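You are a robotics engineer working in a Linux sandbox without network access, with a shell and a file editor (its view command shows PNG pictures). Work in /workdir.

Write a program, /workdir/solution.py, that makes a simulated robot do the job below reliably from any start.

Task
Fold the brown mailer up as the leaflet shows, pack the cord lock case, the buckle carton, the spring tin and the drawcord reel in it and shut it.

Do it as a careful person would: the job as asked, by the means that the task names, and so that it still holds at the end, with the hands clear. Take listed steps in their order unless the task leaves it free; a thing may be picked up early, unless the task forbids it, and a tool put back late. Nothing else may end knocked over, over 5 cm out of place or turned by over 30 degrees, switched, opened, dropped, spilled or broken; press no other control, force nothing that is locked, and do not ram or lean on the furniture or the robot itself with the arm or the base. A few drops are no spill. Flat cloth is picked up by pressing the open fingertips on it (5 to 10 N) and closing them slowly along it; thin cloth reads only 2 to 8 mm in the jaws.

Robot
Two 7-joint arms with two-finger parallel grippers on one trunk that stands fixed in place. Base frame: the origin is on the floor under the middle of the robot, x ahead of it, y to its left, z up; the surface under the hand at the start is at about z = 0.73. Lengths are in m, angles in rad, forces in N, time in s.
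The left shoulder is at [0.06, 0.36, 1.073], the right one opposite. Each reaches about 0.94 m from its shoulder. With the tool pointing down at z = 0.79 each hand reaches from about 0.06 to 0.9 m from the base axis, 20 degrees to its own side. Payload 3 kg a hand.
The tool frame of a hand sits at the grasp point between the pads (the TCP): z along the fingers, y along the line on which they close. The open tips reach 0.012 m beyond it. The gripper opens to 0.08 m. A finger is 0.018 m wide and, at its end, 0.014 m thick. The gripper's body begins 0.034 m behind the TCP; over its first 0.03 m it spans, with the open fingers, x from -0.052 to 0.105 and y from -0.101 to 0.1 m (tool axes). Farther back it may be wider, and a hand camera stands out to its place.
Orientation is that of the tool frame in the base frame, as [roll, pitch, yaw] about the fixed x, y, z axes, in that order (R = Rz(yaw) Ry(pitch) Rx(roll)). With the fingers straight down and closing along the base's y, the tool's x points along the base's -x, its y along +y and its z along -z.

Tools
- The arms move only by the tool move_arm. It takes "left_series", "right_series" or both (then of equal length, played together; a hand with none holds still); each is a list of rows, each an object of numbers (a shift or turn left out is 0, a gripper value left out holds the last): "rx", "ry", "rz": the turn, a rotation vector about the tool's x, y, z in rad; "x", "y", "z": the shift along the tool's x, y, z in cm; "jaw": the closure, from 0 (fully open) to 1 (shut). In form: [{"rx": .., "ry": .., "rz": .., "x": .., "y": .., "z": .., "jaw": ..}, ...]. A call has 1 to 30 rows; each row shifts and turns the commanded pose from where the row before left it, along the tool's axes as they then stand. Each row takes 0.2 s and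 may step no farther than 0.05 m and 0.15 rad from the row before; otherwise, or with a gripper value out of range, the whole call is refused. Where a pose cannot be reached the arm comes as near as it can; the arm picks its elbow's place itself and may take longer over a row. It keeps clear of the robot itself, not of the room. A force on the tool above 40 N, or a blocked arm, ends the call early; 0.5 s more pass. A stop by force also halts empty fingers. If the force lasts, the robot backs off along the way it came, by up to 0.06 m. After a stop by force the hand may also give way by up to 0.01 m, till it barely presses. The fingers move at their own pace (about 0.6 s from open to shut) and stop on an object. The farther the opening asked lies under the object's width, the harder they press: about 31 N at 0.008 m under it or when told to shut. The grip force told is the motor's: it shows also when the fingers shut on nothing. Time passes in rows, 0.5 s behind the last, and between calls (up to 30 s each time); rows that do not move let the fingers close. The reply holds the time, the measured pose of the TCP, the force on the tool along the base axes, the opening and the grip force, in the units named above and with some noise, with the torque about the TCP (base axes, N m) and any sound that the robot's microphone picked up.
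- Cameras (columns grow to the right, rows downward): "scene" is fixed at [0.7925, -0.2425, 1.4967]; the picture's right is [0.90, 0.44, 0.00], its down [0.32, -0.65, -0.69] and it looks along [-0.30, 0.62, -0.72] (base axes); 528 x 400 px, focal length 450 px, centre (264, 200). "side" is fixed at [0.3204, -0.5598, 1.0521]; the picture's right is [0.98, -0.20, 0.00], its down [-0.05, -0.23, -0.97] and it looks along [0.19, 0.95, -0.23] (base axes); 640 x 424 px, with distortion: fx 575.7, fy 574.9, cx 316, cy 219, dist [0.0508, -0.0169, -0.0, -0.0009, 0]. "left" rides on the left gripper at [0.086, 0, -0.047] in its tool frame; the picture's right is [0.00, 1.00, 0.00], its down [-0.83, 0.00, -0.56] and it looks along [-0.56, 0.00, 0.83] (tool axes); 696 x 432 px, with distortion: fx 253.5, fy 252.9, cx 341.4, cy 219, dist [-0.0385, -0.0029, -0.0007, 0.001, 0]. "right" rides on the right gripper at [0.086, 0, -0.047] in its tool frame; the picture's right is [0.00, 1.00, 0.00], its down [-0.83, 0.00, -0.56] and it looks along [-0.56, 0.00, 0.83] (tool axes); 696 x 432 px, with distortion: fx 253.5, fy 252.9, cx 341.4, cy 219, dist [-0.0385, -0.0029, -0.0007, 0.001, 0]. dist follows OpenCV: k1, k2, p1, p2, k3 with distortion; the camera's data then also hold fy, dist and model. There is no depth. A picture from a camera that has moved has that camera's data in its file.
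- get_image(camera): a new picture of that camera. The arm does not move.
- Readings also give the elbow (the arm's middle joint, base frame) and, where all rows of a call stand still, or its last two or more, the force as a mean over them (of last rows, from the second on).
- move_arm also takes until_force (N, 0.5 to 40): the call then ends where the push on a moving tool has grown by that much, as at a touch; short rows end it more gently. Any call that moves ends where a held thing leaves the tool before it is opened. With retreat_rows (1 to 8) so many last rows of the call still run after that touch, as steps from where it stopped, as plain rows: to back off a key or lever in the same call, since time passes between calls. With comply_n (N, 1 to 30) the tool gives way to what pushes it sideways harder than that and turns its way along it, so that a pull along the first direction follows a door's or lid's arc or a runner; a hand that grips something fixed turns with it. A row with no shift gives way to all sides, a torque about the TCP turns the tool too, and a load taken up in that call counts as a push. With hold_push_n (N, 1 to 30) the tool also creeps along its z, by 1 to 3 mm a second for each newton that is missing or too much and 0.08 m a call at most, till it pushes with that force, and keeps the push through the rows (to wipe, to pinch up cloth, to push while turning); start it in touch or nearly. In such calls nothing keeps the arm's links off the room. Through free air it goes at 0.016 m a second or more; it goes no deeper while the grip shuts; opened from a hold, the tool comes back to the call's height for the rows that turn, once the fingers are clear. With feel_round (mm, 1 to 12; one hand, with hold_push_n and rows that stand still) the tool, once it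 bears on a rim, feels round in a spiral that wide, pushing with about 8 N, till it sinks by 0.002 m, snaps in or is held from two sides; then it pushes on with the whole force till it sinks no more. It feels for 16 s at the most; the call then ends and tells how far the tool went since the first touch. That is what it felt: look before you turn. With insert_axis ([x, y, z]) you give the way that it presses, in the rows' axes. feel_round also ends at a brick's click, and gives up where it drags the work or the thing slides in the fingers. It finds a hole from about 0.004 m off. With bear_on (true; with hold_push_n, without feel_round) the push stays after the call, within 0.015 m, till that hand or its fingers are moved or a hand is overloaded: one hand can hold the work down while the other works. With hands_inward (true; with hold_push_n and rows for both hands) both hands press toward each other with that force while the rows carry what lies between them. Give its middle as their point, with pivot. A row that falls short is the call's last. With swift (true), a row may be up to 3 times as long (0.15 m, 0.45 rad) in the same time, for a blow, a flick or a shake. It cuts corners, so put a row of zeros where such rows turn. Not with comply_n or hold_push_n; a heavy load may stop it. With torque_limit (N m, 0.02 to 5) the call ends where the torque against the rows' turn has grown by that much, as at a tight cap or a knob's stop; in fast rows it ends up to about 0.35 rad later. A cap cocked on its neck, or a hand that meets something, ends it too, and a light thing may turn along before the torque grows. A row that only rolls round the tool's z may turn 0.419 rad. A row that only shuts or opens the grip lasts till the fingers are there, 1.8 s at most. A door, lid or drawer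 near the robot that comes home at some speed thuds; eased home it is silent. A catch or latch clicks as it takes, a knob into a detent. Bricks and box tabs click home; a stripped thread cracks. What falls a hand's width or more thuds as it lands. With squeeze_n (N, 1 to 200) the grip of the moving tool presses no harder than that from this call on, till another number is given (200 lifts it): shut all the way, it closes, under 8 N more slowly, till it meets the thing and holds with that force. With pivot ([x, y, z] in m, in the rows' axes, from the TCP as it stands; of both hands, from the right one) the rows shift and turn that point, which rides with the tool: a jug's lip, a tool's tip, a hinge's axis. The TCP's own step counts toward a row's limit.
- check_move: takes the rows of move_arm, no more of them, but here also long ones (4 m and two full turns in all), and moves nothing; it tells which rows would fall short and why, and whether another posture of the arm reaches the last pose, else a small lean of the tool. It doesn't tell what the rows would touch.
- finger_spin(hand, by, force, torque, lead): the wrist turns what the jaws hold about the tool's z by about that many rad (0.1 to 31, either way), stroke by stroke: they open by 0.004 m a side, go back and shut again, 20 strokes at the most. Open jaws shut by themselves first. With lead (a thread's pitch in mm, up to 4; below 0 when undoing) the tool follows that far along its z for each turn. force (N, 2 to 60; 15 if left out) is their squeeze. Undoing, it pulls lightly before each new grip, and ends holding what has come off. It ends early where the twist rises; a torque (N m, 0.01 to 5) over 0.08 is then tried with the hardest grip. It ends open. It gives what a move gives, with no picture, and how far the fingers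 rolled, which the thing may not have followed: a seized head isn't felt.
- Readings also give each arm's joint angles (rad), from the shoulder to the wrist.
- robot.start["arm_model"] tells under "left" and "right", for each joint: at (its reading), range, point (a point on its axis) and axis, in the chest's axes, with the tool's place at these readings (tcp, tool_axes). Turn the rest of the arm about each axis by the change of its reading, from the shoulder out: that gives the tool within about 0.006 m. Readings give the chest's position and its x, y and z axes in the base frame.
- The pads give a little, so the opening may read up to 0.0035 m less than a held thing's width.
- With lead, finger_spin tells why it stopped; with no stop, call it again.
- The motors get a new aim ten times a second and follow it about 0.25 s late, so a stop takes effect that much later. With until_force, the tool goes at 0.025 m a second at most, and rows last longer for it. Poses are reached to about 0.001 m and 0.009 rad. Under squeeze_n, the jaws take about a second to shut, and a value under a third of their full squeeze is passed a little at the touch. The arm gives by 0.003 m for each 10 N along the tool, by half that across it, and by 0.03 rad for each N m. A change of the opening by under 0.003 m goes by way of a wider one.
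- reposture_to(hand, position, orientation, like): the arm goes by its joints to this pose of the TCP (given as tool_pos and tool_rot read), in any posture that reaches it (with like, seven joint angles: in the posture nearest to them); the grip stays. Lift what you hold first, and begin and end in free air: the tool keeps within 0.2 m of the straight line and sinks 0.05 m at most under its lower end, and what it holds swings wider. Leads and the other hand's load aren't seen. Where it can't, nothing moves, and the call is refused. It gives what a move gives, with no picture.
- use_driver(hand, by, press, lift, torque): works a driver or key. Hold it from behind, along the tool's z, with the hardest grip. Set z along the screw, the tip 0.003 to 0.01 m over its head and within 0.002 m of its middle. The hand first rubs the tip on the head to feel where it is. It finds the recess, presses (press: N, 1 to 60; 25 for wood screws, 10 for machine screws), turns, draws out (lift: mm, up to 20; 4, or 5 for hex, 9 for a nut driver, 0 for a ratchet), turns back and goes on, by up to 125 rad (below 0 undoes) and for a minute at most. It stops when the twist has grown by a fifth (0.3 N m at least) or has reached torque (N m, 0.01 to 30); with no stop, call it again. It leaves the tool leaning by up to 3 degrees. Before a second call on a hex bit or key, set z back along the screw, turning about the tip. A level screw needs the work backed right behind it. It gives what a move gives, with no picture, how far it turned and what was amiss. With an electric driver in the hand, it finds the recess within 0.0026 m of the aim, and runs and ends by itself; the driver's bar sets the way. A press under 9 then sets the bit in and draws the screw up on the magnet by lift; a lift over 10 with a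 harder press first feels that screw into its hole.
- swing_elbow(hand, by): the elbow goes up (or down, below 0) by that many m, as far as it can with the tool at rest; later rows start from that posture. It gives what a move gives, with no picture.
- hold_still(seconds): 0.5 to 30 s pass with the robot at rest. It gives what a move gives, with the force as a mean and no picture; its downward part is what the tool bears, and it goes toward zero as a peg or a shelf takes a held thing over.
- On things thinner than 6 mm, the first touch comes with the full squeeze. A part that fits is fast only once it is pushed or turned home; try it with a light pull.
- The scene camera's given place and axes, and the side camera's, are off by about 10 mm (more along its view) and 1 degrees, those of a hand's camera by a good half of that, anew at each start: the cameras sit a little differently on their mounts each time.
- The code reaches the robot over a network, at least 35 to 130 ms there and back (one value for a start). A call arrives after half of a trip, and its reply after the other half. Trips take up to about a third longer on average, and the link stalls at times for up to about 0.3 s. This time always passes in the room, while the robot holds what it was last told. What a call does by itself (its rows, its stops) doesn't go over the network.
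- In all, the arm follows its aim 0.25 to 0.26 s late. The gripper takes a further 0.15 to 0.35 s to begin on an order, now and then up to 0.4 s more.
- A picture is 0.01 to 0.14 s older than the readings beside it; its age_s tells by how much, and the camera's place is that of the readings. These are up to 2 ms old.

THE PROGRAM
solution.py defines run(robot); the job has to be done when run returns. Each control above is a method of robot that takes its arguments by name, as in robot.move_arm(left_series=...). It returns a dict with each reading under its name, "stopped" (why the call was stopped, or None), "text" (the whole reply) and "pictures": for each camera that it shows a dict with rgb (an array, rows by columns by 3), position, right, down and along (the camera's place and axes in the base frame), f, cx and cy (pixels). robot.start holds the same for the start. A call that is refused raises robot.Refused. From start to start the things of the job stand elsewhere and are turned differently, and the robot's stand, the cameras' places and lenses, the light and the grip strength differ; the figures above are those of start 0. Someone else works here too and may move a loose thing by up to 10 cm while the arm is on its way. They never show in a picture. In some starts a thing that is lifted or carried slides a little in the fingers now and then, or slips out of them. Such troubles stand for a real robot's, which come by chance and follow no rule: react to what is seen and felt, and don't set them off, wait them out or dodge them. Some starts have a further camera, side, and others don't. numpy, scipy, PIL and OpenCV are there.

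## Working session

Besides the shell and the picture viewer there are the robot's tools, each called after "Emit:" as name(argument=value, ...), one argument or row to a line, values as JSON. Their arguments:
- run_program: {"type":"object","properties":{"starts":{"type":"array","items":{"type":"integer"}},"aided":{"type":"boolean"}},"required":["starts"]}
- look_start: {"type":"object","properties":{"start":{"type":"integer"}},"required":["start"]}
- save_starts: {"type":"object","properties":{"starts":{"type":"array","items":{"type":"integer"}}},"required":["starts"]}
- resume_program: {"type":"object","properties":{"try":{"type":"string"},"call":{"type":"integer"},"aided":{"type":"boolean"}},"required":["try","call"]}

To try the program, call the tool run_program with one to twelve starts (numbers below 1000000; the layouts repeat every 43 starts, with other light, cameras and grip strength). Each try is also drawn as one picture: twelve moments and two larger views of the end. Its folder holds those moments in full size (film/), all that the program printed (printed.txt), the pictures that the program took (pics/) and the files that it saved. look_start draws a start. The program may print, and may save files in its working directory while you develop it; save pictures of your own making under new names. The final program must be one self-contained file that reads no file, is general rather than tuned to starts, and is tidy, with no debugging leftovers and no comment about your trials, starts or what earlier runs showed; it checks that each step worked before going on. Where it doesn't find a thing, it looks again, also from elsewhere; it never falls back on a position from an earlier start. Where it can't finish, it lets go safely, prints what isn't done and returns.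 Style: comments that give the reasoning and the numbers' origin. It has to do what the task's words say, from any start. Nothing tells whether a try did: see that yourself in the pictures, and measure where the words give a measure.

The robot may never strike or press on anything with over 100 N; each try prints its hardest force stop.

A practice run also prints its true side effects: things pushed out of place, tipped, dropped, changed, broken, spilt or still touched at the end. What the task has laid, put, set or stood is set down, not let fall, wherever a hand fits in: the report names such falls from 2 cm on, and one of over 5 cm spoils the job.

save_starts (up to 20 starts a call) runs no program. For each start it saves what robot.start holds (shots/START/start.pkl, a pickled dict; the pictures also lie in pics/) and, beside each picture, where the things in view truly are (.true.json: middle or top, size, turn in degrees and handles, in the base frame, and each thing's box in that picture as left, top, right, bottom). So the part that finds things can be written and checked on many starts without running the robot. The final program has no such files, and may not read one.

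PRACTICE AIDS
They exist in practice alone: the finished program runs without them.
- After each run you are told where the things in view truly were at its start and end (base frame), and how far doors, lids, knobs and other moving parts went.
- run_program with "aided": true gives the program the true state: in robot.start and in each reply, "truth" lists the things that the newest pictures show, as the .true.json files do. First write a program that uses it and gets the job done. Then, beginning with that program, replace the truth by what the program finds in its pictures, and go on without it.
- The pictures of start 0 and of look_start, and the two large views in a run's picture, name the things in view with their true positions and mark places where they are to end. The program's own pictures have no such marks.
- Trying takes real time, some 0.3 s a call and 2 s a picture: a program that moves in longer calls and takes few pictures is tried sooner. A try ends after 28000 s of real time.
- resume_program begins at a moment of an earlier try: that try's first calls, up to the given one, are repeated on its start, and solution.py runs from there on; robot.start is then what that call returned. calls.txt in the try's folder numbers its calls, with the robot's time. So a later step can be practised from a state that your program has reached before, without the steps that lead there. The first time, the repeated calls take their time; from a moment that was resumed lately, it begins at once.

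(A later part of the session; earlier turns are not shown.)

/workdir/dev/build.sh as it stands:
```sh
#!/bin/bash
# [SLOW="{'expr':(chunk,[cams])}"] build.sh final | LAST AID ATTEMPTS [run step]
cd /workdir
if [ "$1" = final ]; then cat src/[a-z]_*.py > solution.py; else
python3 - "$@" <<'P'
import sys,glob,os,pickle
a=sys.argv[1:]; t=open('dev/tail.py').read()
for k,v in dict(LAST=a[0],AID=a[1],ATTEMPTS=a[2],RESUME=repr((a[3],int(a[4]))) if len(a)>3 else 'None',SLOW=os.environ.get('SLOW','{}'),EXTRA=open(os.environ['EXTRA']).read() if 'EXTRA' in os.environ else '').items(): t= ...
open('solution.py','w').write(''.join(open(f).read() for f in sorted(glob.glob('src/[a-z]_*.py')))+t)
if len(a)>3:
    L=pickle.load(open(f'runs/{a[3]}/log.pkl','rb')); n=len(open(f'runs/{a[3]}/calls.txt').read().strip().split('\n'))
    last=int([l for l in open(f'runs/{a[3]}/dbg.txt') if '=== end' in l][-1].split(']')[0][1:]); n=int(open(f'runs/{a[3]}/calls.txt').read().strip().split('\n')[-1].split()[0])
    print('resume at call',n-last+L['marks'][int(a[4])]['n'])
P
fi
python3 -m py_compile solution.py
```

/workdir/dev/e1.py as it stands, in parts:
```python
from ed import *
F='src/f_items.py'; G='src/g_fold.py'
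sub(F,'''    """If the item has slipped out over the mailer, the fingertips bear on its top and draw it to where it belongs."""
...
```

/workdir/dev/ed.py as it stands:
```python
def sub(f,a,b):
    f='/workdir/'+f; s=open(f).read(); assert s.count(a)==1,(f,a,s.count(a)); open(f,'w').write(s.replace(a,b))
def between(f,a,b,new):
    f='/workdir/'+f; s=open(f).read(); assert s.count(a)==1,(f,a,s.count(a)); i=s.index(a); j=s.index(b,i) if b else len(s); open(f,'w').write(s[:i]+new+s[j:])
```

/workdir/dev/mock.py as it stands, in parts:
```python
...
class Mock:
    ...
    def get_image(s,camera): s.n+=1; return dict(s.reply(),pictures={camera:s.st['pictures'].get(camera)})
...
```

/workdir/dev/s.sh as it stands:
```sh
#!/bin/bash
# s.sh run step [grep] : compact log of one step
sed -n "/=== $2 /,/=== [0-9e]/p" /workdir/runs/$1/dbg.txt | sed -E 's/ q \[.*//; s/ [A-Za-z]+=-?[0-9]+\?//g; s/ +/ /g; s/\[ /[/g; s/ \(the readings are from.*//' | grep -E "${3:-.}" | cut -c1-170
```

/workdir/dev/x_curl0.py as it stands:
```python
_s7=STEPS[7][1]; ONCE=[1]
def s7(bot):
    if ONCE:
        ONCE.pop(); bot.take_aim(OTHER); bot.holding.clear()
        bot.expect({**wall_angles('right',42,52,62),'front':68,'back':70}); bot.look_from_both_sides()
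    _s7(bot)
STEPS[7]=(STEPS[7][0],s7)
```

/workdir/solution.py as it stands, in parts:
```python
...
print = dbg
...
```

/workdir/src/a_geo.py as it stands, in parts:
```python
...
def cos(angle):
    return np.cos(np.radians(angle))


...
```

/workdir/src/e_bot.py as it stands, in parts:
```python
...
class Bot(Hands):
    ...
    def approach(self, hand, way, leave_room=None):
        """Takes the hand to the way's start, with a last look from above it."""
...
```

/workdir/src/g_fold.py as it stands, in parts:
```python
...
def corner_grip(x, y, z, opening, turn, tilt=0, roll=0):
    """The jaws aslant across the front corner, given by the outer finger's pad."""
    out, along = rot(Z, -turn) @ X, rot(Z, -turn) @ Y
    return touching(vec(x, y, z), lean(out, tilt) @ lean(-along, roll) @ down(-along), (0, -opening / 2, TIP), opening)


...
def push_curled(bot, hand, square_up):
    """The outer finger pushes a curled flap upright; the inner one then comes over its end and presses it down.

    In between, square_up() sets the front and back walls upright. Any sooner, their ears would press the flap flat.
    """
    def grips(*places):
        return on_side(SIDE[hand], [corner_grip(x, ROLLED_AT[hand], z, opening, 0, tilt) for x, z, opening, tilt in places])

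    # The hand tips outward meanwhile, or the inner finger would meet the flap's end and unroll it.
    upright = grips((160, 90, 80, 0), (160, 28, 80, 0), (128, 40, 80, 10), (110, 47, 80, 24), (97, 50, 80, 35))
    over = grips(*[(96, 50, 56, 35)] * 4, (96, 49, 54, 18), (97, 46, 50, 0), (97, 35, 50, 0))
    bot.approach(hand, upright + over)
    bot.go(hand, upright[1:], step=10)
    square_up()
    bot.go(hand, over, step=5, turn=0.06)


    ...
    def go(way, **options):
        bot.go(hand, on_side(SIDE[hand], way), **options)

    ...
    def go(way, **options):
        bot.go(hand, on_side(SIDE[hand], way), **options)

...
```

```bash
cd /workdir; r=$(ls runs | tail -1); echo $r; dev/s.sh $r 7 | sed -E 's/ e \[[^]]*\]//' | cut -c1-150| sed -n '14,60p'; grep -E "^rolling|Not done|=== end" runs/$r/dbg.txt
```

```text
083_start197
[14] LOOK r 0.98 err(0.4,0.1) -0.2 lfe73(+5) rP64(+8) rI36(-8)
[15] approach:1018 r [120 -22 102] F [0.5 -0.6 -0.2] w 79.9 | rP=56 rI=45 rO=48 rfe=70 lfe=68 lO=16 lbe=74 M(-0,-0,2) y0 t0
[16] STOP stopped in row 7 (right hand): the force on the tool passed its limit at 44 N
[17] after_stop:757 l [-98 0 66] F [-3.5 -6.2 15.7] w 79.9 | rbe=78 rP=50 rI=61 rO=56 rfe=80 lfe=69 lO=16 lbe=74 M(2,1,1) y-1 t0
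[18] STOP stopped in row 4 (right hand): the force on the tool passed its limit at 49 N
[19] after_stop:757 l [-98 0 66] F [-2.1 -1.9 13.9] w 79.8 | rbe=78 rP=46 rI=64 rO=59 rfe=78 lfe=68 lO=16 lbe=73 M(2,-0,1) y-1 t0
[20] STOP stopped in row 4 (right hand): the force on the tool passed its limit at 49 N
[20] after_stop:758 r [103 -16 78] F [-2.6 0.5 6.4] w 80.1 | rbe=79 rP=43 rI=67 rO=61 rfe=81 lfe=67 lO=16 lbe=71 M(-0,-1,1) y-1 t0
[20] after_stop:758 r [103 -16 78] F [-2.6 0.5 6.4] w 80.1 | rbe=79 rP=43 rI=67 rO=61 rfe=81 lfe=67 lO=16 lbe=71 M(-0,-1,1) y-1 t0
[20] push_curled:1858 r [103 -16 78] F [-2.6 0.5 6.4] w 80.1 | rbe=79 rP=43 rI=67 rO=61 rfe=81 lfe=67 lO=16 lbe=71 M(-0,-1,1) y-1 t0
rolling in the right wall: stopped in row 4 (right hand): the force on the tool passed its limit at 49 N
[21] release:1037 l [-157 1 107] F [-0.2 0.8 -1. ] w 79.9 | rbe=79 rP=43 rI=67 rO=62 rfe=81 lfe=67 lO=28 M(2,-0,1) y-1 t0
[22] let_go:1054 l [-157 1 292] F [-0.8 0.1 0.4] w 79.9 | rbe=79 rP=42 rI=67 rO=62 B=74 rfe=82 L=5 F=69 M(2,-0,1) y-1 t0
[23] release:1037 r [109 -17 152] F [0.7 -0. 0.1] w 79.5 | rbe=74 rP=49 rI=47 rO=50 B=74 rfe=71 L=5 F=69 M(-0,-1,1) y-1 t0
[24] let_go:1054 r [109 -17 292] F [-0.1 -0.4 -0.2] w 79.5 | rbe=74 rP=49 rI=47 rfe=71 L=5 M(-0,-1,1) y-1 t0
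Not done: rolling in the right wall
[24] === end t=464 real 20 rbe=74 rP=49 rI=47 rfe=71 L=5 M(2,-0,1) y-1 t0
rolling in the right wall: stopped in row 4 (right hand): the force on the tool passed its limit at 49 N (the readings are from after the stop); the commanded pose is now the measured one
Not done: rolling in the right wall
[24] === end t=464 real 20 rbe=74 rP=49 rI=47 rO=50? B=74? rfe=71 L=5 F=69? lfe=67? lO=28? lbe=71? M(2,-0,1) y-1 t0
```

```bash
cd /workdir; cat dev/x_curl0.py > dev/x_curl1.py; cat >> dev/x_curl1.py <<'E'
def push_curled(bot, hand, square_up):
    g=lambda *places:[corner_grip(x,-22,z,o,0,t) for x,z,o,t in places]
    bot.approach(hand,g((160, 90, 80, 0), (160, 28, 80, 0), (128, 40, 80, 10), (110, 47, 80, 24), (97, 50, 80, 35)))
    for z in (60,50,44,38,33):
        bot.go(hand,g((160,z,80,0)),step=5,again=0)
        if z in(50,38): bot.robot.get_image(camera='right'); bot.robot.get_image(camera='scene')
    raise SystemExit
E
EXTRA=dev/x_curl1.py dev/build.sh 7 0 1 076_start197 7
```

```text
resume at call 192
```

Emit:
resume_program(
  try="076_start197",
  call=218,
  aided=true,
)

```text
start 197: the program ran to its end; ended at 462 s after 22 calls; force stops 0; side effects: none; picture: runs/084_start197/film.png
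truly, at the start (base frame, m): brown mailer middle [0.576, 0.192, 0.731], turned -145.0 degrees; cord lock case middle [0.604, 0.434, 0.741], turned 59.0 degrees; brown mailer inside top [0.579, 0.189, 0.733], turned -145.0 degrees; buckle carton middle [0.492, 0.437, 0.74], turned -101.0 degrees; spring tin middle [0.669, 0.526, 0.74], turned -33.0 degrees; drawcord reel middle [0.418, 0.452, 0.74], turned 98.0 degrees; brown mailer right back ear middle [0.529, 0.059, 0.731], turned to 0.0 degrees (shut 90.0, open 0.0); brown mailer right wall top middle [0.449, 0.104, 0.731], turned to 0.0 degrees (shut 90.0, open 0.0); brown mailer right inner wall middle [0.423, 0.086, 0.731], turned to 0.0 degrees (shut 90.0, open 0.0); brown mailer right outer wall middle [0.475, 0.123, 0.731], turned to -0.0 degrees (shut 90.0, open 0.0); brown mailer right lid wing middle [0.587, -0.005, 0.731], turned to 0.0 degrees (shut 90.0, open 0.0); brown mailer back wall middle [0.624, 0.122, 0.731], turned to -0.0 degrees (shut 90.0, open 0.0); brown mailer right front ear middle [0.435, 0.196, 0.731], turned to -0.0 degrees (shut 90.0, open 0.0); liner ring middle [0.525, -0.165, 0.75], turned -90.0 degrees; brown mailer lid middle [0.671, 0.054, 0.731], turned to -0.0 degrees (shut 90.0, open 0.0); brown mailer front wall middle [0.529, 0.262, 0.731], turned to 0.0 degrees (shut 90.0, open 0.0)
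truly, at the end (base frame, m): brown mailer middle [0.491, 0.116, 0.731], turned -89.0 degrees; cord lock case middle [0.604, 0.434, 0.741], turned 59.0 degrees; brown mailer inside top [0.495, 0.116, 0.733], turned -89.0 degrees; buckle carton middle [0.488, 0.434, 0.74], turned -99.0 degrees; spring tin middle [0.669, 0.526, 0.74], turned -33.0 degrees; drawcord reel middle [0.418, 0.452, 0.74], turned 98.0 degrees; brown mailer tuck flap middle [0.582, 0.117, 0.919], turned to 0.8 degrees (shut 90.0, open 0.0); brown mailer left lid wing middle [0.568, 0.22, 0.842], turned to -1.0 degrees (shut 90.0, open 0.0); brown mailer right lid wing middle [0.572, 0.014, 0.842], turned to -1.3 degrees (shut 90.0, open 0.0); brown mailer right inner wall middle [0.493, 0.01, 0.797], turned to 45.1 degrees (shut 90.0, open 0.0); brown mailer lid middle [0.569, 0.117, 0.841], turned to 4.7 degrees (shut 90.0, open 0.0); brown mailer left inner wall middle [0.488, 0.291, 0.776], turned to -1.3 degrees (shut 90.0, open 0.0); brown mailer right wall top middle [0.493, -0.015, 0.779], turned to 53.9 degrees (shut 90.0, open 0.0); brown mailer left wall top middle [0.488, 0.263, 0.761], turned to -1.4 degrees (shut 90.0, open 0.0); brown mailer right front ear middle [0.449, 0.017, 0.765], turned to 70.0 degrees (shut 90.0, open 0.0); brown mailer left front ear middle [0.445, 0.214, 0.765], turned to 67.1 degrees (shut 90.0, open 0.0)
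truly, parts that move: brown mailer right back ear turns from 90 (shut) to 0 (open) degrees: 0 at the start, 0 to 76.6 on the way, 74.6 at the end; brown mailer right wall top turns from 90 (shut) to 0 (open) degrees: 0 at the start, 0 to 56.3 on the way, 53.9 at the end; brown mailer right inner wall turns from 90 (shut) to 0 (open) degrees: 0 at the start, 0 to 78 on the way, 45.1 at the end; brown mailer right outer wall turns from 90 (shut) to 0 (open) degrees: -0 at the start, -0 to 52.2 on the way, 49 at the end; brown mailer right lid wing turns from 90 (shut) to 0 (open) degrees: 0 at the start, -1.4 to 0 on the way, -1.3 at the end; brown mailer back wall turns from 90 (shut) to 0 (open) degrees: -0 at the start, -0 to 75.8 on the way, 75.8 at the end; brown mailer right front ear turns from 90 (shut) to 0 (open) degrees: -0 at the start, -0 to 86.7 on the way, 70 at the end; brown mailer lid turns from 90 (shut) to 0 (open) degrees: -0 at the start, -0 to 4.7 on the way, 4.7 at the end
[22] === end t=462 real 19 rbe=75? rP=54 rI=45 rO=49? B=76?
```

```bash
cd /workdir; r=$(ls runs | tail -1); echo $r; dev/s.sh $r 7 | cut -c1-150| sed -n '15,24p'; cd runs/$r/pics; python3 -c "
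from PIL import Image; import glob
fs=sorted(glob.glob('*.png'))[-2:]; print(fs)
a=Image.open(fs[0]); b=Image.open(fs[1]).crop((130,130,400,340)).resize((555,432),Image.LANCZOS)
o=Image.new('RGB',(a.width+b.width,432)); o.paste(a,(0,0)); o.paste(b,(a.width,0)); o.save('/tmp/v.png')"
```

```text
084_start197
[15] approach:1018 r [120 -22 102] e [2.4 1. 0.6] F [1.5 0.2 0.3] w 79.9 | rP=56 rI=45 rO=47 rfe=70 lfe=68 lO=16 lbe=74 M(-0,-0,2) y0 t0
[16] push_curled:2349 r [120 -22 72] e [-2.7 0.6 9.4] F [-2.5 -0.7 17.2] w 80.0 | rbe=74 rP=47 rI=67 rO=48 rfe=76 lfe=68 lO=16 lbe=74 M(-0,-0,1) y0 t0
[17] push_curled:2349 r [114 -21 79] e [0. 0. 0.] F [-7.6 -2.5 30.1] w 80.0 | rbe=76 rP=37 rI=77 rO=52 rfe=84 lfe=68 lO=16 lbe=74 M(-0,-0,1) y0 t0
rolling in the right wall: the right hand fell short
[18] release:1037 l [-157 0 104] e [-1.1 -0.4 0.7] F [-0.6 -0.2 -0.7] w 80.0 | rbe=76 rP=37 rI=77 rO=52 rfe=85 lfe=67 lO=28 M(1,0,1) y0 t0
[19] let_go:1054 l [-157 0 292] e [-1.7 -0.5 0.8] F [0.3 0.5 -0.8] w 80.0 | rbe=77 rP=36 rI=78 rO=52 B=76 rfe=87 L=5 F=70 M(1,0,1) y0 t0
[20] release:1037 r [117 -21 154] e [3.4 0.2 -14.8] F [-0.7 -0.8 0.5] w 79.7 | rbe=75 rP=54 rI=45 rO=49 B=76 rfe=70 L=5 F=70 M(4,-1,1) y0 t0
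[21] let_go:1054 r [112 -21 275] e [0. 0. 0.] F [-0.6 -0.8 0.4] w 79.7 | rbe=75 rP=54 rI=45 rO=49 rfe=70 L=5 M(4,-1,1) y0 t0
[22] let_go:1054 r [119 -23 296] e [-0.8 -0.5 -0.3] F [0.1 0.3 -0.2] w 79.7 | rP=54 rI=45 rfe=70 L=5 lfe=67 M(4,-1,1) y0 t0
Not done: rolling in the right wall
['269_left.png', '275_right.png']
```

View /tmp/v.png

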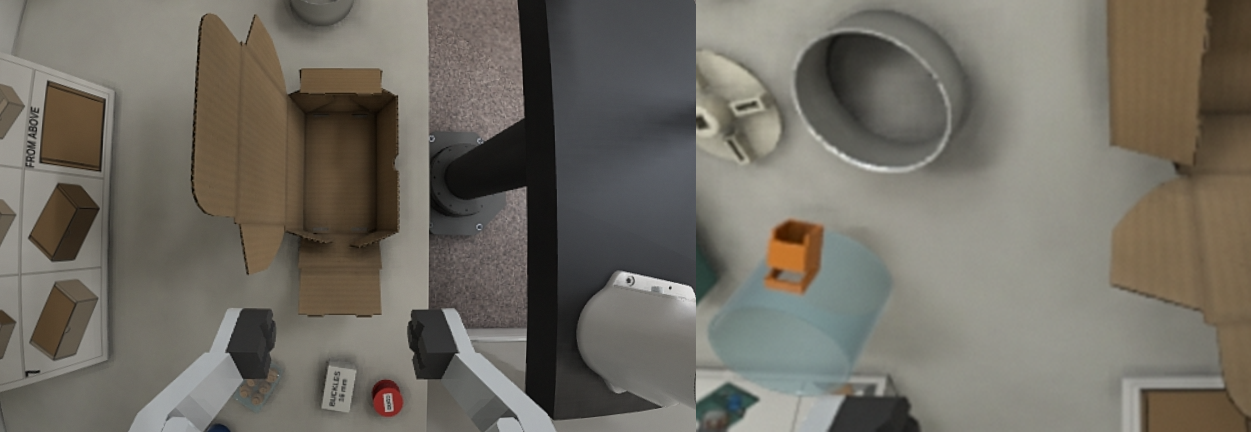

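```bash
cd /workdir/dev; python3 - <<'E'
from ed import *
f='src/g_fold.py'
sub(f,"""    # The hand tips outward meanwhile, or the inner finger would meet the flap's end and unroll it.
    upright = grips((160, 90, 80, 0), (160, 28, 80, 0), (128, 40, 80, 10),""","""    # The jaws come down round the curl, which is 60 mm wide. The hand then tips outward as it pushes, or the
    # inner finger would meet the flap's end and unroll it.
    outside = 108 + 58 * cos(bot.state[f'{hand} outer wall'])
    upright = grips((outside, 90, 80, 0), (outside, 30, 80, 0), (128, 40, 80, 10),""")
E
cd ..; SLOW="{\"fn=='push_curled'\":(2,[])}" EXTRA=dev/x_curl0.py dev/build.sh 8 0 1 076_start197 7
```

```text
resume at call 192
```

Emit:
resume_program(
  try="076_start197",
  call=218,
  aided=true,
)

```text
start 197: the program ran to its end; ended at 558 s after 77 calls; force stops 3, the hardest at 45 N; side effects: none; picture: runs/085_start197/film.png
truly, at the start (base frame, m): brown mailer middle [0.576, 0.192, 0.731], turned -145.0 degrees; cord lock case middle [0.604, 0.434, 0.741], turned 59.0 degrees; brown mailer inside top [0.579, 0.189, 0.733], turned -145.0 degrees; buckle carton middle [0.492, 0.437, 0.74], turned -101.0 degrees; spring tin middle [0.669, 0.526, 0.74], turned -33.0 degrees; drawcord reel middle [0.418, 0.452, 0.74], turned 98.0 degrees; brown mailer right back ear middle [0.529, 0.059, 0.731], turned to 0.0 degrees (shut 90.0, open 0.0); brown mailer right wall top middle [0.449, 0.104, 0.731], turned to 0.0 degrees (shut 90.0, open 0.0); brown mailer right inner wall middle [0.423, 0.086, 0.731], turned to 0.0 degrees (shut 90.0, open 0.0); brown mailer right outer wall middle [0.475, 0.123, 0.731], turned to -0.0 degrees (shut 90.0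, open 0.0); brown mailer right lid wing middle [0.587, -0.005, 0.731], turned to 0.0 degrees (shut 90.0, open 0.0); brown mailer back wall middle [0.624, 0.122, 0.731], turned to -0.0 degrees (shut 90.0, open 0.0); brown mailer right front ear middle [0.435, 0.196, 0.731], turned to -0.0 degrees (shut 90.0, open 0.0); liner ring middle [0.525, -0.165, 0.75], turned -90.0 degrees; brown mailer lid middle [0.671, 0.054, 0.731], turned to -0.0 degrees (shut 90.0, open 0.0); brown mailer front wall middle [0.529, 0.262, 0.731], turned to 0.0 degrees (shut 90.0, open 0.0)
truly, at the end (base frame, m): brown mailer middle [0.491, 0.122, 0.731], turned -89.0 degrees; cord lock case middle [0.604, 0.434, 0.741], turned 59.0 degrees; brown mailer inside top [0.495, 0.122, 0.733], turned -89.0 degrees; buckle carton middle [0.488, 0.434, 0.74], turned -99.0 degrees; spring tin middle [0.669, 0.526, 0.74], turned -33.0 degrees; drawcord reel middle [0.418, 0.452, 0.74], turned 98.0 degrees; brown mailer tuck flap middle [0.559, 0.123, 0.922], turned to 0.8 degrees (shut 90.0, open 0.0); brown mailer left lid wing middle [0.555, 0.226, 0.844], turned to -1.2 degrees (shut 90.0, open 0.0); brown mailer lid middle [0.555, 0.123, 0.843], turned to 4.1 degrees (shut 90.0, open 0.0); brown mailer right lid wing middle [0.557, 0.02, 0.844], turned to -1.3 degrees (shut 90.0, open 0.0); brown mailer right wall top middle [0.492, 0.032, 0.79], turned to 81.8 degrees (shut 90.0, open 0.0); brown mailer left inner wall middle [0.489, 0.293, 0.775], turned to -0.1 degrees (shut 90.0, open 0.0); brown mailer left back ear middle [0.525, 0.22, 0.762], turned to 72.7 degrees (shut 90.0, open 0.0); brown mailer left front ear middle [0.459, 0.215, 0.759], turned to 81.6 degrees (shut 90.0, open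 0.0); brown mailer right front ear middle [0.461, 0.032, 0.759], turned to 89.5 degrees (shut 90.0, open 0.0); brown mailer right inner wall middle [0.492, 0.036, 0.762], turned to 97.4 degrees (shut 90.0, open 0.0)
truly, parts that move: brown mailer right back ear turns from 90 (shut) to 0 (open) degrees: 0 at the start, 0 to 90.1 on the way, 89.5 at the end; brown mailer right wall top turns from 90 (shut) to 0 (open) degrees: 0 at the start, 0 to 81.8 on the way, 81.8 at the end; brown mailer right inner wall turns from 90 (shut) to 0 (open) degrees: 0 at the start, 0 to 111.1 on the way, 97.4 at the end; brown mailer right outer wall turns from 90 (shut) to 0 (open) degrees: -0 at the start, -0 to 90.3 on the way, 89.6 at the end; brown mailer right lid wing turns from 90 (shut) to 0 (open) degrees: 0 at the start, -1.4 to 0 on the way, -1.3 at the end; brown mailer back wall turns from 90 (shut) to 0 (open) degrees: -0 at the start, -0 to 83.3 on the way, 83.3 at the end; brown mailer right front ear turns from 90 (shut) to 0 (open) degrees: -0 at the start, -0 to 89.8 on the way, 89.5 at the end; brown mailer lid turns from 90 (shut) to 0 (open) degrees: -0 at the start, -0 to 4.7 on the way, 4.1 at the end
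[77] === end t=558 real 100 rbe=90? rP=82 rI=97 rO=90? B=83?
```

```bash
cd /workdir; r=$(ls runs | tail -1); echo $r; dev/s.sh $r 7 | sed -E 's/ e \[[^]]*\]//' | cut -c1-150| sed -n '14,60p'; grep -E "^rolling|Not done|=== end" runs/$r/dbg.txt
```

```text
085_start197
[14] LOOK r 0.96 err(0.9,0.0) -0.3 lfe73(+5) rP63(+7) rI38(-7)
[15] approach:1018 r [107 -22 102] F [0.2 1. 0.2] w 79.9 | rbe=73 rP=56 rI=45 rO=47 rfe=69 lfe=68 lO=16 lbe=74 M(-1,-0,2) y0 t0
[16] push_curled:1860 r [91 -22 59] F [1.1 0.2 -0.1] w 79.9 | rbe=76 rP=56 rI=45 rO=52 rfe=73 lfe=67 lO=16 lbe=73 M(-1,-0,2) y0 t0
[17] push_curled:1860 r [71 -22 83] F [1.4 -0.4 0.4] w 80.0 | rbe=88 rP=56 rI=45 rO=85 rfe=87 lfe=67 lO=17 lbe=74 M(-1,-0,3) y0 t1
[18] square_up:1979 l [-98 0 59] F [-2.4 3.3 15.6] w 44.2 | rbe=89 rP=56 rI=45 rO=85 rfe=89 lfe=66 lO=4 lbe=72 M(2,0,2) y0 t0
[19] push_curled:1862 r [80 -22 76] F [0.1 0.7 0.3] w 56.1 | rbe=90 rP=55 rI=45 rO=90 rfe=90 lfe=67 lO=6 lbe=74 M(-1,-0,1) y0 t0
[20] push_curled:1862 r [80 -22 76] F [0. 0.5 -0.2] w 56.1 | rbe=90 rP=55 rI=45 rO=90 rfe=90 lfe=67 lO=6 lbe=74 M(-1,-0,1) y0 t0
[21] push_curled:1862 r [72 -22 58] F [-0.4 -0.2 1.3] w 50.2 | rbe=89 rP=64 rI=52 rO=86 rfe=89 lfe=67 lO=4 lbe=74 M(-1,-0,1) y0 t0
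[22] push_curled:1862 r [72 -22 47] F [0.6 0.1 -1.1] w 50.2 | rbe=89 rP=71 rI=57 rO=86 rfe=89 lfe=67 lO=4 lbe=74 M(-1,-0,2) y0 t0
[23] STOP stopped in row 8 (right hand): the held thing left the tool; the commanded pose is now the measured one
[24] after_stop:757 l [-98 0 59] F [-1.7 1.5 19.9] w 43.7 | rbe=90 rP=74 rI=93 rO=89 rfe=89 lfe=66 lO=5 lbe=74 M(2,0,2) y0 t0
[25] after_stop:758 r [87 -22 34] F [-1.3 0.2 1.7] w 17.6 | rbe=90 rP=74 rI=96 rO=89 rfe=90 lfe=66 lO=5 lbe=74 M(-1,-0,1) y0 t0
[25] seat_wall:1883 r [87 -22 34] F [-1.3 0.2 1.7] w 17.6 | rbe=90 rP=74 rI=96 rO=89 rfe=90 lfe=66 lO=5 lbe=74 M(-1,-0,1) y0 t0
[26] seat_wall:1884 r [88 -22 32] F [-2.2 -1.3 3. ] w 14.7 | rbe=90 rP=73 rI=99 rO=89 rfe=90 lfe=66 lO=5 lbe=74 M(-1,-0,1) y0 t0
[27] seat_wall:1886 r [88 -22 32] F [-2.8 -0.2 2.8] w 13.8 | rbe=90 rP=72 rI=102 rO=89 rfe=90 lfe=66 lO=4 lbe=74 M(-1,-0,1) y0 t0
[28] release:1037 l [-157 0 97] F [1.1 1.2 -0.2] w 57.5 | rbe=90 rP=70 rI=105 rO=90 rfe=90 lfe=65 lO=16 M(3,0,1) y0 t0
[29] swing:898 l [-160 -1 301] F [0.4 -0. -0.3] w 57.5 | rbe=90 rP=70 rI=108 rO=90 B=82 rfe=90 L=4 F=82 lfe=65 M(-1,-0,1) y0 t0
[30] swing l cost 3.7 [0.1 -0.4 0.3 2.6 0.2 1. -1.3] 
[31] LOOK l 1.00 err(0.3,-0.3) -0.1 lfe73(+8) lO18(+3) rbe73(-16) rfe73(-16) rP85(+15) rI95(-16)
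[32] approach:1018 l [-68 -68 101] F [-0.3 0.2 0.1] w 49.8 | rbe=90 rP=70 rI=110 rO=90 B=82 rfe=90 F=82 lfe=65 lO=16 M(-0,0,2) y0 t0
[33] pinch:1527 l [-68 -62 51] F [0.4 -0.9 0.8] w 49.8 | rbe=90 rP=70 rI=110 rO=90 rfe=90 F=82 lfe=65 lO=16 lbe=73 M(-0,0,2) y0 t0
[34] pinch:1528 l [-68 -62 51] F [-0. -0.9 0.4] w 3.1 | rbe=90 rP=70 rI=110 rO=90 rfe=90 F=83 lfe=65 lO=16 lbe=73 M(-0,0,2) y0 t0
[35] set_front:1870 l [-68 -56 48] F [0.8 -1. 9.4] w 3.1 | rbe=90 rP=70 rI=110 rO=90 rfe=90 F=89 lfe=64 lO=8 lbe=73 M(-0,0,1) y0 t0
[36] seat_wall:1903 r [88 -22 32] F [2.7 -0.8 2.1] w 10.7 | rbe=90 rP=69 rI=109 rO=90 rfe=90 F=89 lfe=64 lO=8 lbe=73 M(-1,-0,1) y0 t0
[37] seat_wall:1904 r [90 -22 24] F [-2. -1.8 9.9] w 10.1 | rbe=90 rP=69 rI=110 rO=90 rfe=90 F=89 lfe=64 lO=8 lbe=73 M(-1,-0,1) y0 t0
[38] seat_wall:1905 r [90 -22 21] F [-1.7 -3.5 17.7] w 10.0 | rbe=90 rP=69 rI=110 rO=90 rfe=90 F=89 lfe=64 lO=8 lbe=73 M(-1,-0,1) y0 t0
[39] seat_wall:1906 r [90 -22 21] F [-0.3 1.3 -0.5] w 14.0 | rbe=90 rP=69 rI=110 rO=90 rfe=90 F=89 lfe=64 lO=7 lbe=73 M(-1,-0,2) y0 t0
[40] seat_wall:1907 r [85 -22 37] F [-1.5 -0.8 0.6] w 30.1 | rbe=89 rP=68 rI=92 rO=89 rfe=89 F=89 lfe=64 lO=8 lbe=73 M(-2,1,1) y0 t0
[41] seat_wall:1910 r [88 -22 32] F [-5.2 0.3 4.1] w 15.0 | rbe=89 rP=73 rI=100 rO=89 rfe=89 F=89 lfe=64 lO=8 lbe=73 M(-2,1,1) y0 t0
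[42] seat_wall:1911 r [88 -22 32] F [0. 0.1 5. ] w 8.9 | rbe=90 rP=69 rI=111 rO=90 rfe=90 F=90 lfe=64 lO=7 lbe=73 M(-2,1,1) y0 t0
[43] seat_wall:1903 r [88 -22 32] F [-0.6 -0.1 0.1] w 9.0 | rbe=90 rP=69 rI=111 rO=90 rfe=90 F=90 lfe=64 lO=7 lbe=73 M(-2,-0,2) y0 t0
[44] seat_wall:1904 r [90 -22 24] F [0.8 -4.2 14.8] w 9.6 | rbe=90 rP=79 rI=101 rO=90 rfe=90 F=89 lfe=64 lO=8 lbe=73 M(-2,-0,1) y0 t0
[45] NOTE ['heard: click, click']
[45] seat_wall:1905 r [90 -22 21] F [1.2 -2.9 16.3] w 9.5 | rbe=90 rP=80 rI=100 rO=90 rfe=90 F=89 lfe=64 lO=8 lbe=73 M(-2,-0,1) y0 t0
[46] seat_wall:1906 r [90 -22 21] F [-0.5 -0.2 -0.4] w 14.3 | rbe=89 rP=80 rI=99 rO=90 rfe=90 F=89 lfe=64 lO=8 lbe=73 M(-2,-0,2) y0 t0
[47] seat_wall:1907 r [85 -22 37] F [-0.6 0.2 0.1] w 30.3 | rbe=89 rP=82 rI=97 rO=90 rfe=90 F=89 lfe=64 lO=8 lbe=73 M(-2,1,1) y0 t0
[48] release:1037 l [-95 -56 116] F [-0.1 -0.2 -0.2] w 49.6 | rbe=89 rP=82 rI=97 rO=90 B=83 rfe=90 F=89 lfe=64 M(-0,0,1) y0 t0
[49] swing:898 l [434 215 300] F [1.2 0.2 0.7] w 49.6 | rbe=89 rP=82 rI=97 rO=90 B=83 rfe=90 L=4 F=89 lfe=64 M(491,121,1) y-89 t0
[50] swing l cost 0.2 [-0.4 -0.8 0. 2.2 0. 1.7 -0.4] 
[51] release:1037 r [85 -22 112] F [0.3 0.5 -0.5] w 79.6 | rbe=89 rP=82 rI=97 rO=90 B=83 rfe=90 L=4 F=89 M(-2,-0,1) y0 t0
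[52] seat_wall:1914 r [85 -22 300] F [-0.1 0.3 -0.5] w 79.6 | rbe=89 rP=82 rI=97 rO=90 rfe=90 L=4 F=89 M(-2,-0,1) y0 t0
[53] LOOK r 0.97 err(1.5,-0.1) 0.0 lfe73(+9) rP88(+6) rI92(-5)
[53] === 8 rolling in the left wall t=513 real 60
rolling in the left wall: stopped in row 8 (left hand): the force on the tool passed its limit at 44 N (the readings are from after the stop); the commanded pose is now the measured one
Not done: rolling in the left wall
[77] === end t=558 real 100 rbe=90? rP=82 rI=97 rO=90? B=83? rfe=90 L=4 F=91? lfe=82 lO=12? lbe=73 lP=37? M(0,-0,1) y0 t0
```

```bash
cd /workdir && ls && ls dev bak && wc -l src/*.py && cp -r src bak/src_085 && dev/s.sh 085_start197 8 | head -80
```

```text
__pycache__
bak
dev
pics
runs
shots
solution.py
src
start0
bak:
src_058
src_060
src_062
src_063
src_064
src_065
src_066
src_070
src_071
src_074
src_075
src_076
src_078_mirror

dev:
all.sh
allm.sh
build.sh
c1.py
c2.py
c3.py
c4.py
costmap.py
data.py
e1.py
e2.py
e3.py
e4.py
e5.py
e6.py
e7.py
e8.py
e9.py
ed.py
edge.py
edge2.py
exp_ik.py
g1.py
g2.py
geo.py
ikfit.py
inbox.py
kin.py
lay.py
lib0.py
lib1.py
lib2.py
lib3.py
lib4.py
m1.txt
m2.txt
mk.sh
mk3.sh
mk4.sh
mk43.py
mkinj.py
mock.py
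mock2.py
mock2_old.py
mock3.py
mont.py
o1.py
ov.sh
p.sh
p1.py
p2.py
p3.py
pair.py
paths.py
rect.py
relook.py
rowsof.py
s.sh
st.py
t1.py
t2.py
t3.py
t32.py
t4.py
t5.py
t6.py
t7.py
tail.py
v1.py
v2.py
v3.py
v4.py
v5.py
v6.py
v7.py
w1.py
w2.py
w3.py
w4.py
x_c2.py
x_c3.py
x_c4.py
x_curl0.py
x_curl1.py
x_drag.py
x_inj.py
x_inj2.py
x_m18.py
x_mir.py
x_mock.py
x_stray.py
   182 src/a_geo.py
   191 src/b_see.py
   137 src/c_find.py
   405 src/d_arm.py
   216 src/e_bot.py
   263 src/f_items.py
   776 src/g_fold.py
    45 src/h_run.py
  2215 total
[53] === 8 rolling in the left wall t=513 real 60
[54] swing r cost 1.0 [1.2 0.1 -0.4 2.1 0. 1. -0.8] 
[55] LOOK r 1.00 err(1.2,-1.4) -0.4 lfe73(+9) rP88(+6) rI92(-5)
[56] approach:1018 r [68 -55 101] e [-1.7 0.5 0.8] F [-0.2 0.3 0.1] w 49.7 | rbe=89 rP=82 rI=97 rO=90 B=83 rfe=90 L=4 F=89 M(-1,1,1) y0 t0
[57] pinch:1527 r [68 -55 51] e [0.6 1.2 0.4] F [0. 0.1 0.2] w 49.7 | rbe=89 rP=82 rI=97 rO=90 B=83 rfe=90 L=4 F=89 lfe=64 M(-1,1,1) y0 t0
[58] pinch:1528 r [68 -55 51] e [0.6 1.4 0.5] F [-0.3 0. 1.3] w 2.8 | rbe=89 rP=82 rI=97 rO=90 B=83 rfe=90 L=4 F=89 lfe=64 M(-1,2,2) y0 t0
[59] set_front:1870 r [68 -55 48] e [0.4 1.6 3.2] F [2.5 -1.6 9. ] w 2.8 | rbe=89 rP=82 rI=97 rO=90 B=83 rfe=90 L=4 F=90 lfe=64 M(-1,2,1) y0 t0
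[60] swing l cost 6.3 [0. -0.4 -0. 2.6 -0. 0.9 -1.6] 
[61] LOOK l 1.00 err(-1.4,0.4) -0.1 B86(+3) L1(-3) lfe73(+9) rP88(+6) rI92(-5)
[62] approach:1018 l [-244 -28 58] e [-0.9 1.8 2.2] F [0.6 0.2 0.7] w 0.0 | rbe=89 rP=82 rI=97 rO=90 B=83 rfe=90 F=90 lO=7 M(1,-0,2) y0 t0
[63] set_front:1870 r [68 -61 48] e [0.4 1.2 3.3] F [-1.1 1.4 8.1] w 2.8 | rbe=89 rP=82 rI=97 rO=90 B=83 rfe=90 F=89 lO=8 M(-1,1,7) y0 t6
[65] fold_left_flap:1965 l [-112 -12 103] e [-0.5 0.4 -0.3] F [-1.3 0.4 0. ] w 0.0 | rP=82 rI=97 rO=90 rfe=90 F=83 lfe=70 lbe=73 lP=78 lI=10 M(2,2,1) y-1 t0
[66] set_front:1870 r [68 -55 48] e [0.4 1.3 3.2] F [1.7 -0.2 6. ] w 2.9 | rbe=89 rP=82 rI=97 rO=90 rfe=90 F=89 lfe=68 lbe=73 M(-1,2,1) y-1 t0
[67] fold_left_flap:1968 l [-78 -12 75] e [0.5 -0.4 0.3] F [1. -0.5 0.3] w 55.3 | rbe=89 rP=82 rI=97 rO=90 rfe=90 F=89 lfe=68 lO=10 lbe=73 M(1,-0,2) y0 t0
[68] fold_left_flap:1969 l [-72 -12 47] e [1.8 4. 11.5] F [-1.6 2.1 27.1] w 49.9 | rbe=90 rP=82 rI=97 rO=90 rfe=90 F=91 lfe=78 lO=7 lbe=73 lP=38 M(1,-1,1) y-1 t0
[69] STOP stopped in row 5 (left hand): the force on the tool passed its limit at 45 N
[70] after_stop:757 r [68 -55 48] e [0.2 0.4 3.3] F [-1.3 -1. 7.3] w 2.4 | rP=82 rI=97 rO=90 rfe=90 F=91 lfe=82 lO=15 lbe=73 lP=37 M(-2,0,2) y0 t1
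[71] STOP stopped in row 9 (left hand): the force on the tool passed its limit at 42 N
[72] after_stop:757 r [68 -55 48] e [0.6 1.2 3.1] F [4.7 -1.4 6.8] w 3.0 | rP=82 rI=97 rO=90 rfe=90 F=91 lfe=81 lO=13 lbe=73 lP=37 M(-1,0,2) y0 t0
[73] STOP stopped in row 8 (left hand): the force on the tool passed its limit at 44 N
[73] after_stop:758 l [-76 -3 56] e [0. 0. 0.] F [-1.4 0.8 6.3] w 40.4 | rP=82 rI=97 rO=90 rfe=90 F=91 lfe=82 lO=12 lbe=73 lP=37 M(0,-1,2) y0 t0
[73] after_stop:758 l [-76 -3 56] e [0. 0. 0.] F [-1.4 0.8 6.3] w 40.4 | rP=82 rI=97 rO=90 rfe=90 F=91 lfe=82 lO=12 lbe=73 lP=37 M(0,-1,2) y0 t0
[73] seat_wall:1883 l [-76 -3 56] e [0. 0. 0.] F [-1.4 0.8 6.3] w 40.4 | rP=82 rI=97 rO=90 rfe=90 F=91 lfe=82 lO=12 lbe=73 lP=37 M(0,-1,2) y0 t0
rolling in the left wall: stopped in row 8 (left hand): the force on the tool passed its limit at 44 N
[74] release:1037 l [-75 -4 131] e [-1.8 -1. -2. ] F [-0.1 -0.1 -0.7] w 80.1 | rbe=89 rP=82 rI=97 rO=90 rfe=90 L=4 F=91 lfe=82 lbe=73 M(0,-0,2) y0 t0
[75] let_go:1054 l [-75 -4 300] e [-2. -0.7 -2.8] F [-0.3 0.1 -0.1] w 80.1 | rbe=89 rP=82 rI=97 rO=90 B=83 rfe=90 L=4 F=91 M(0,-0,2) y0 t0
[76] release:1037 r [93 -54 120] e [-1.6 -1.2 -0.9] F [0.9 0.2 -1. ] w 50.0 | rbe=90 rP=82 rI=97 rO=90 B=83 rfe=90 L=4 F=91 M(-2,1,1) y0 t0
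[77] let_go:1054 r [93 -54 300] e [0.8 -0.7 -0.1] F [0.4 0.5 0.2] w 50.0 | rP=82 rI=97 rfe=90 L=4 lfe=82 lbe=73 M(-2,1,1) y0 t0
Not done: rolling in the left wall
[77] === end t=558 real 100 rP=82 rI=97 rfe=90 L=4 lfe=82 lbe=73 M(0,-0,1) y0 t0
```

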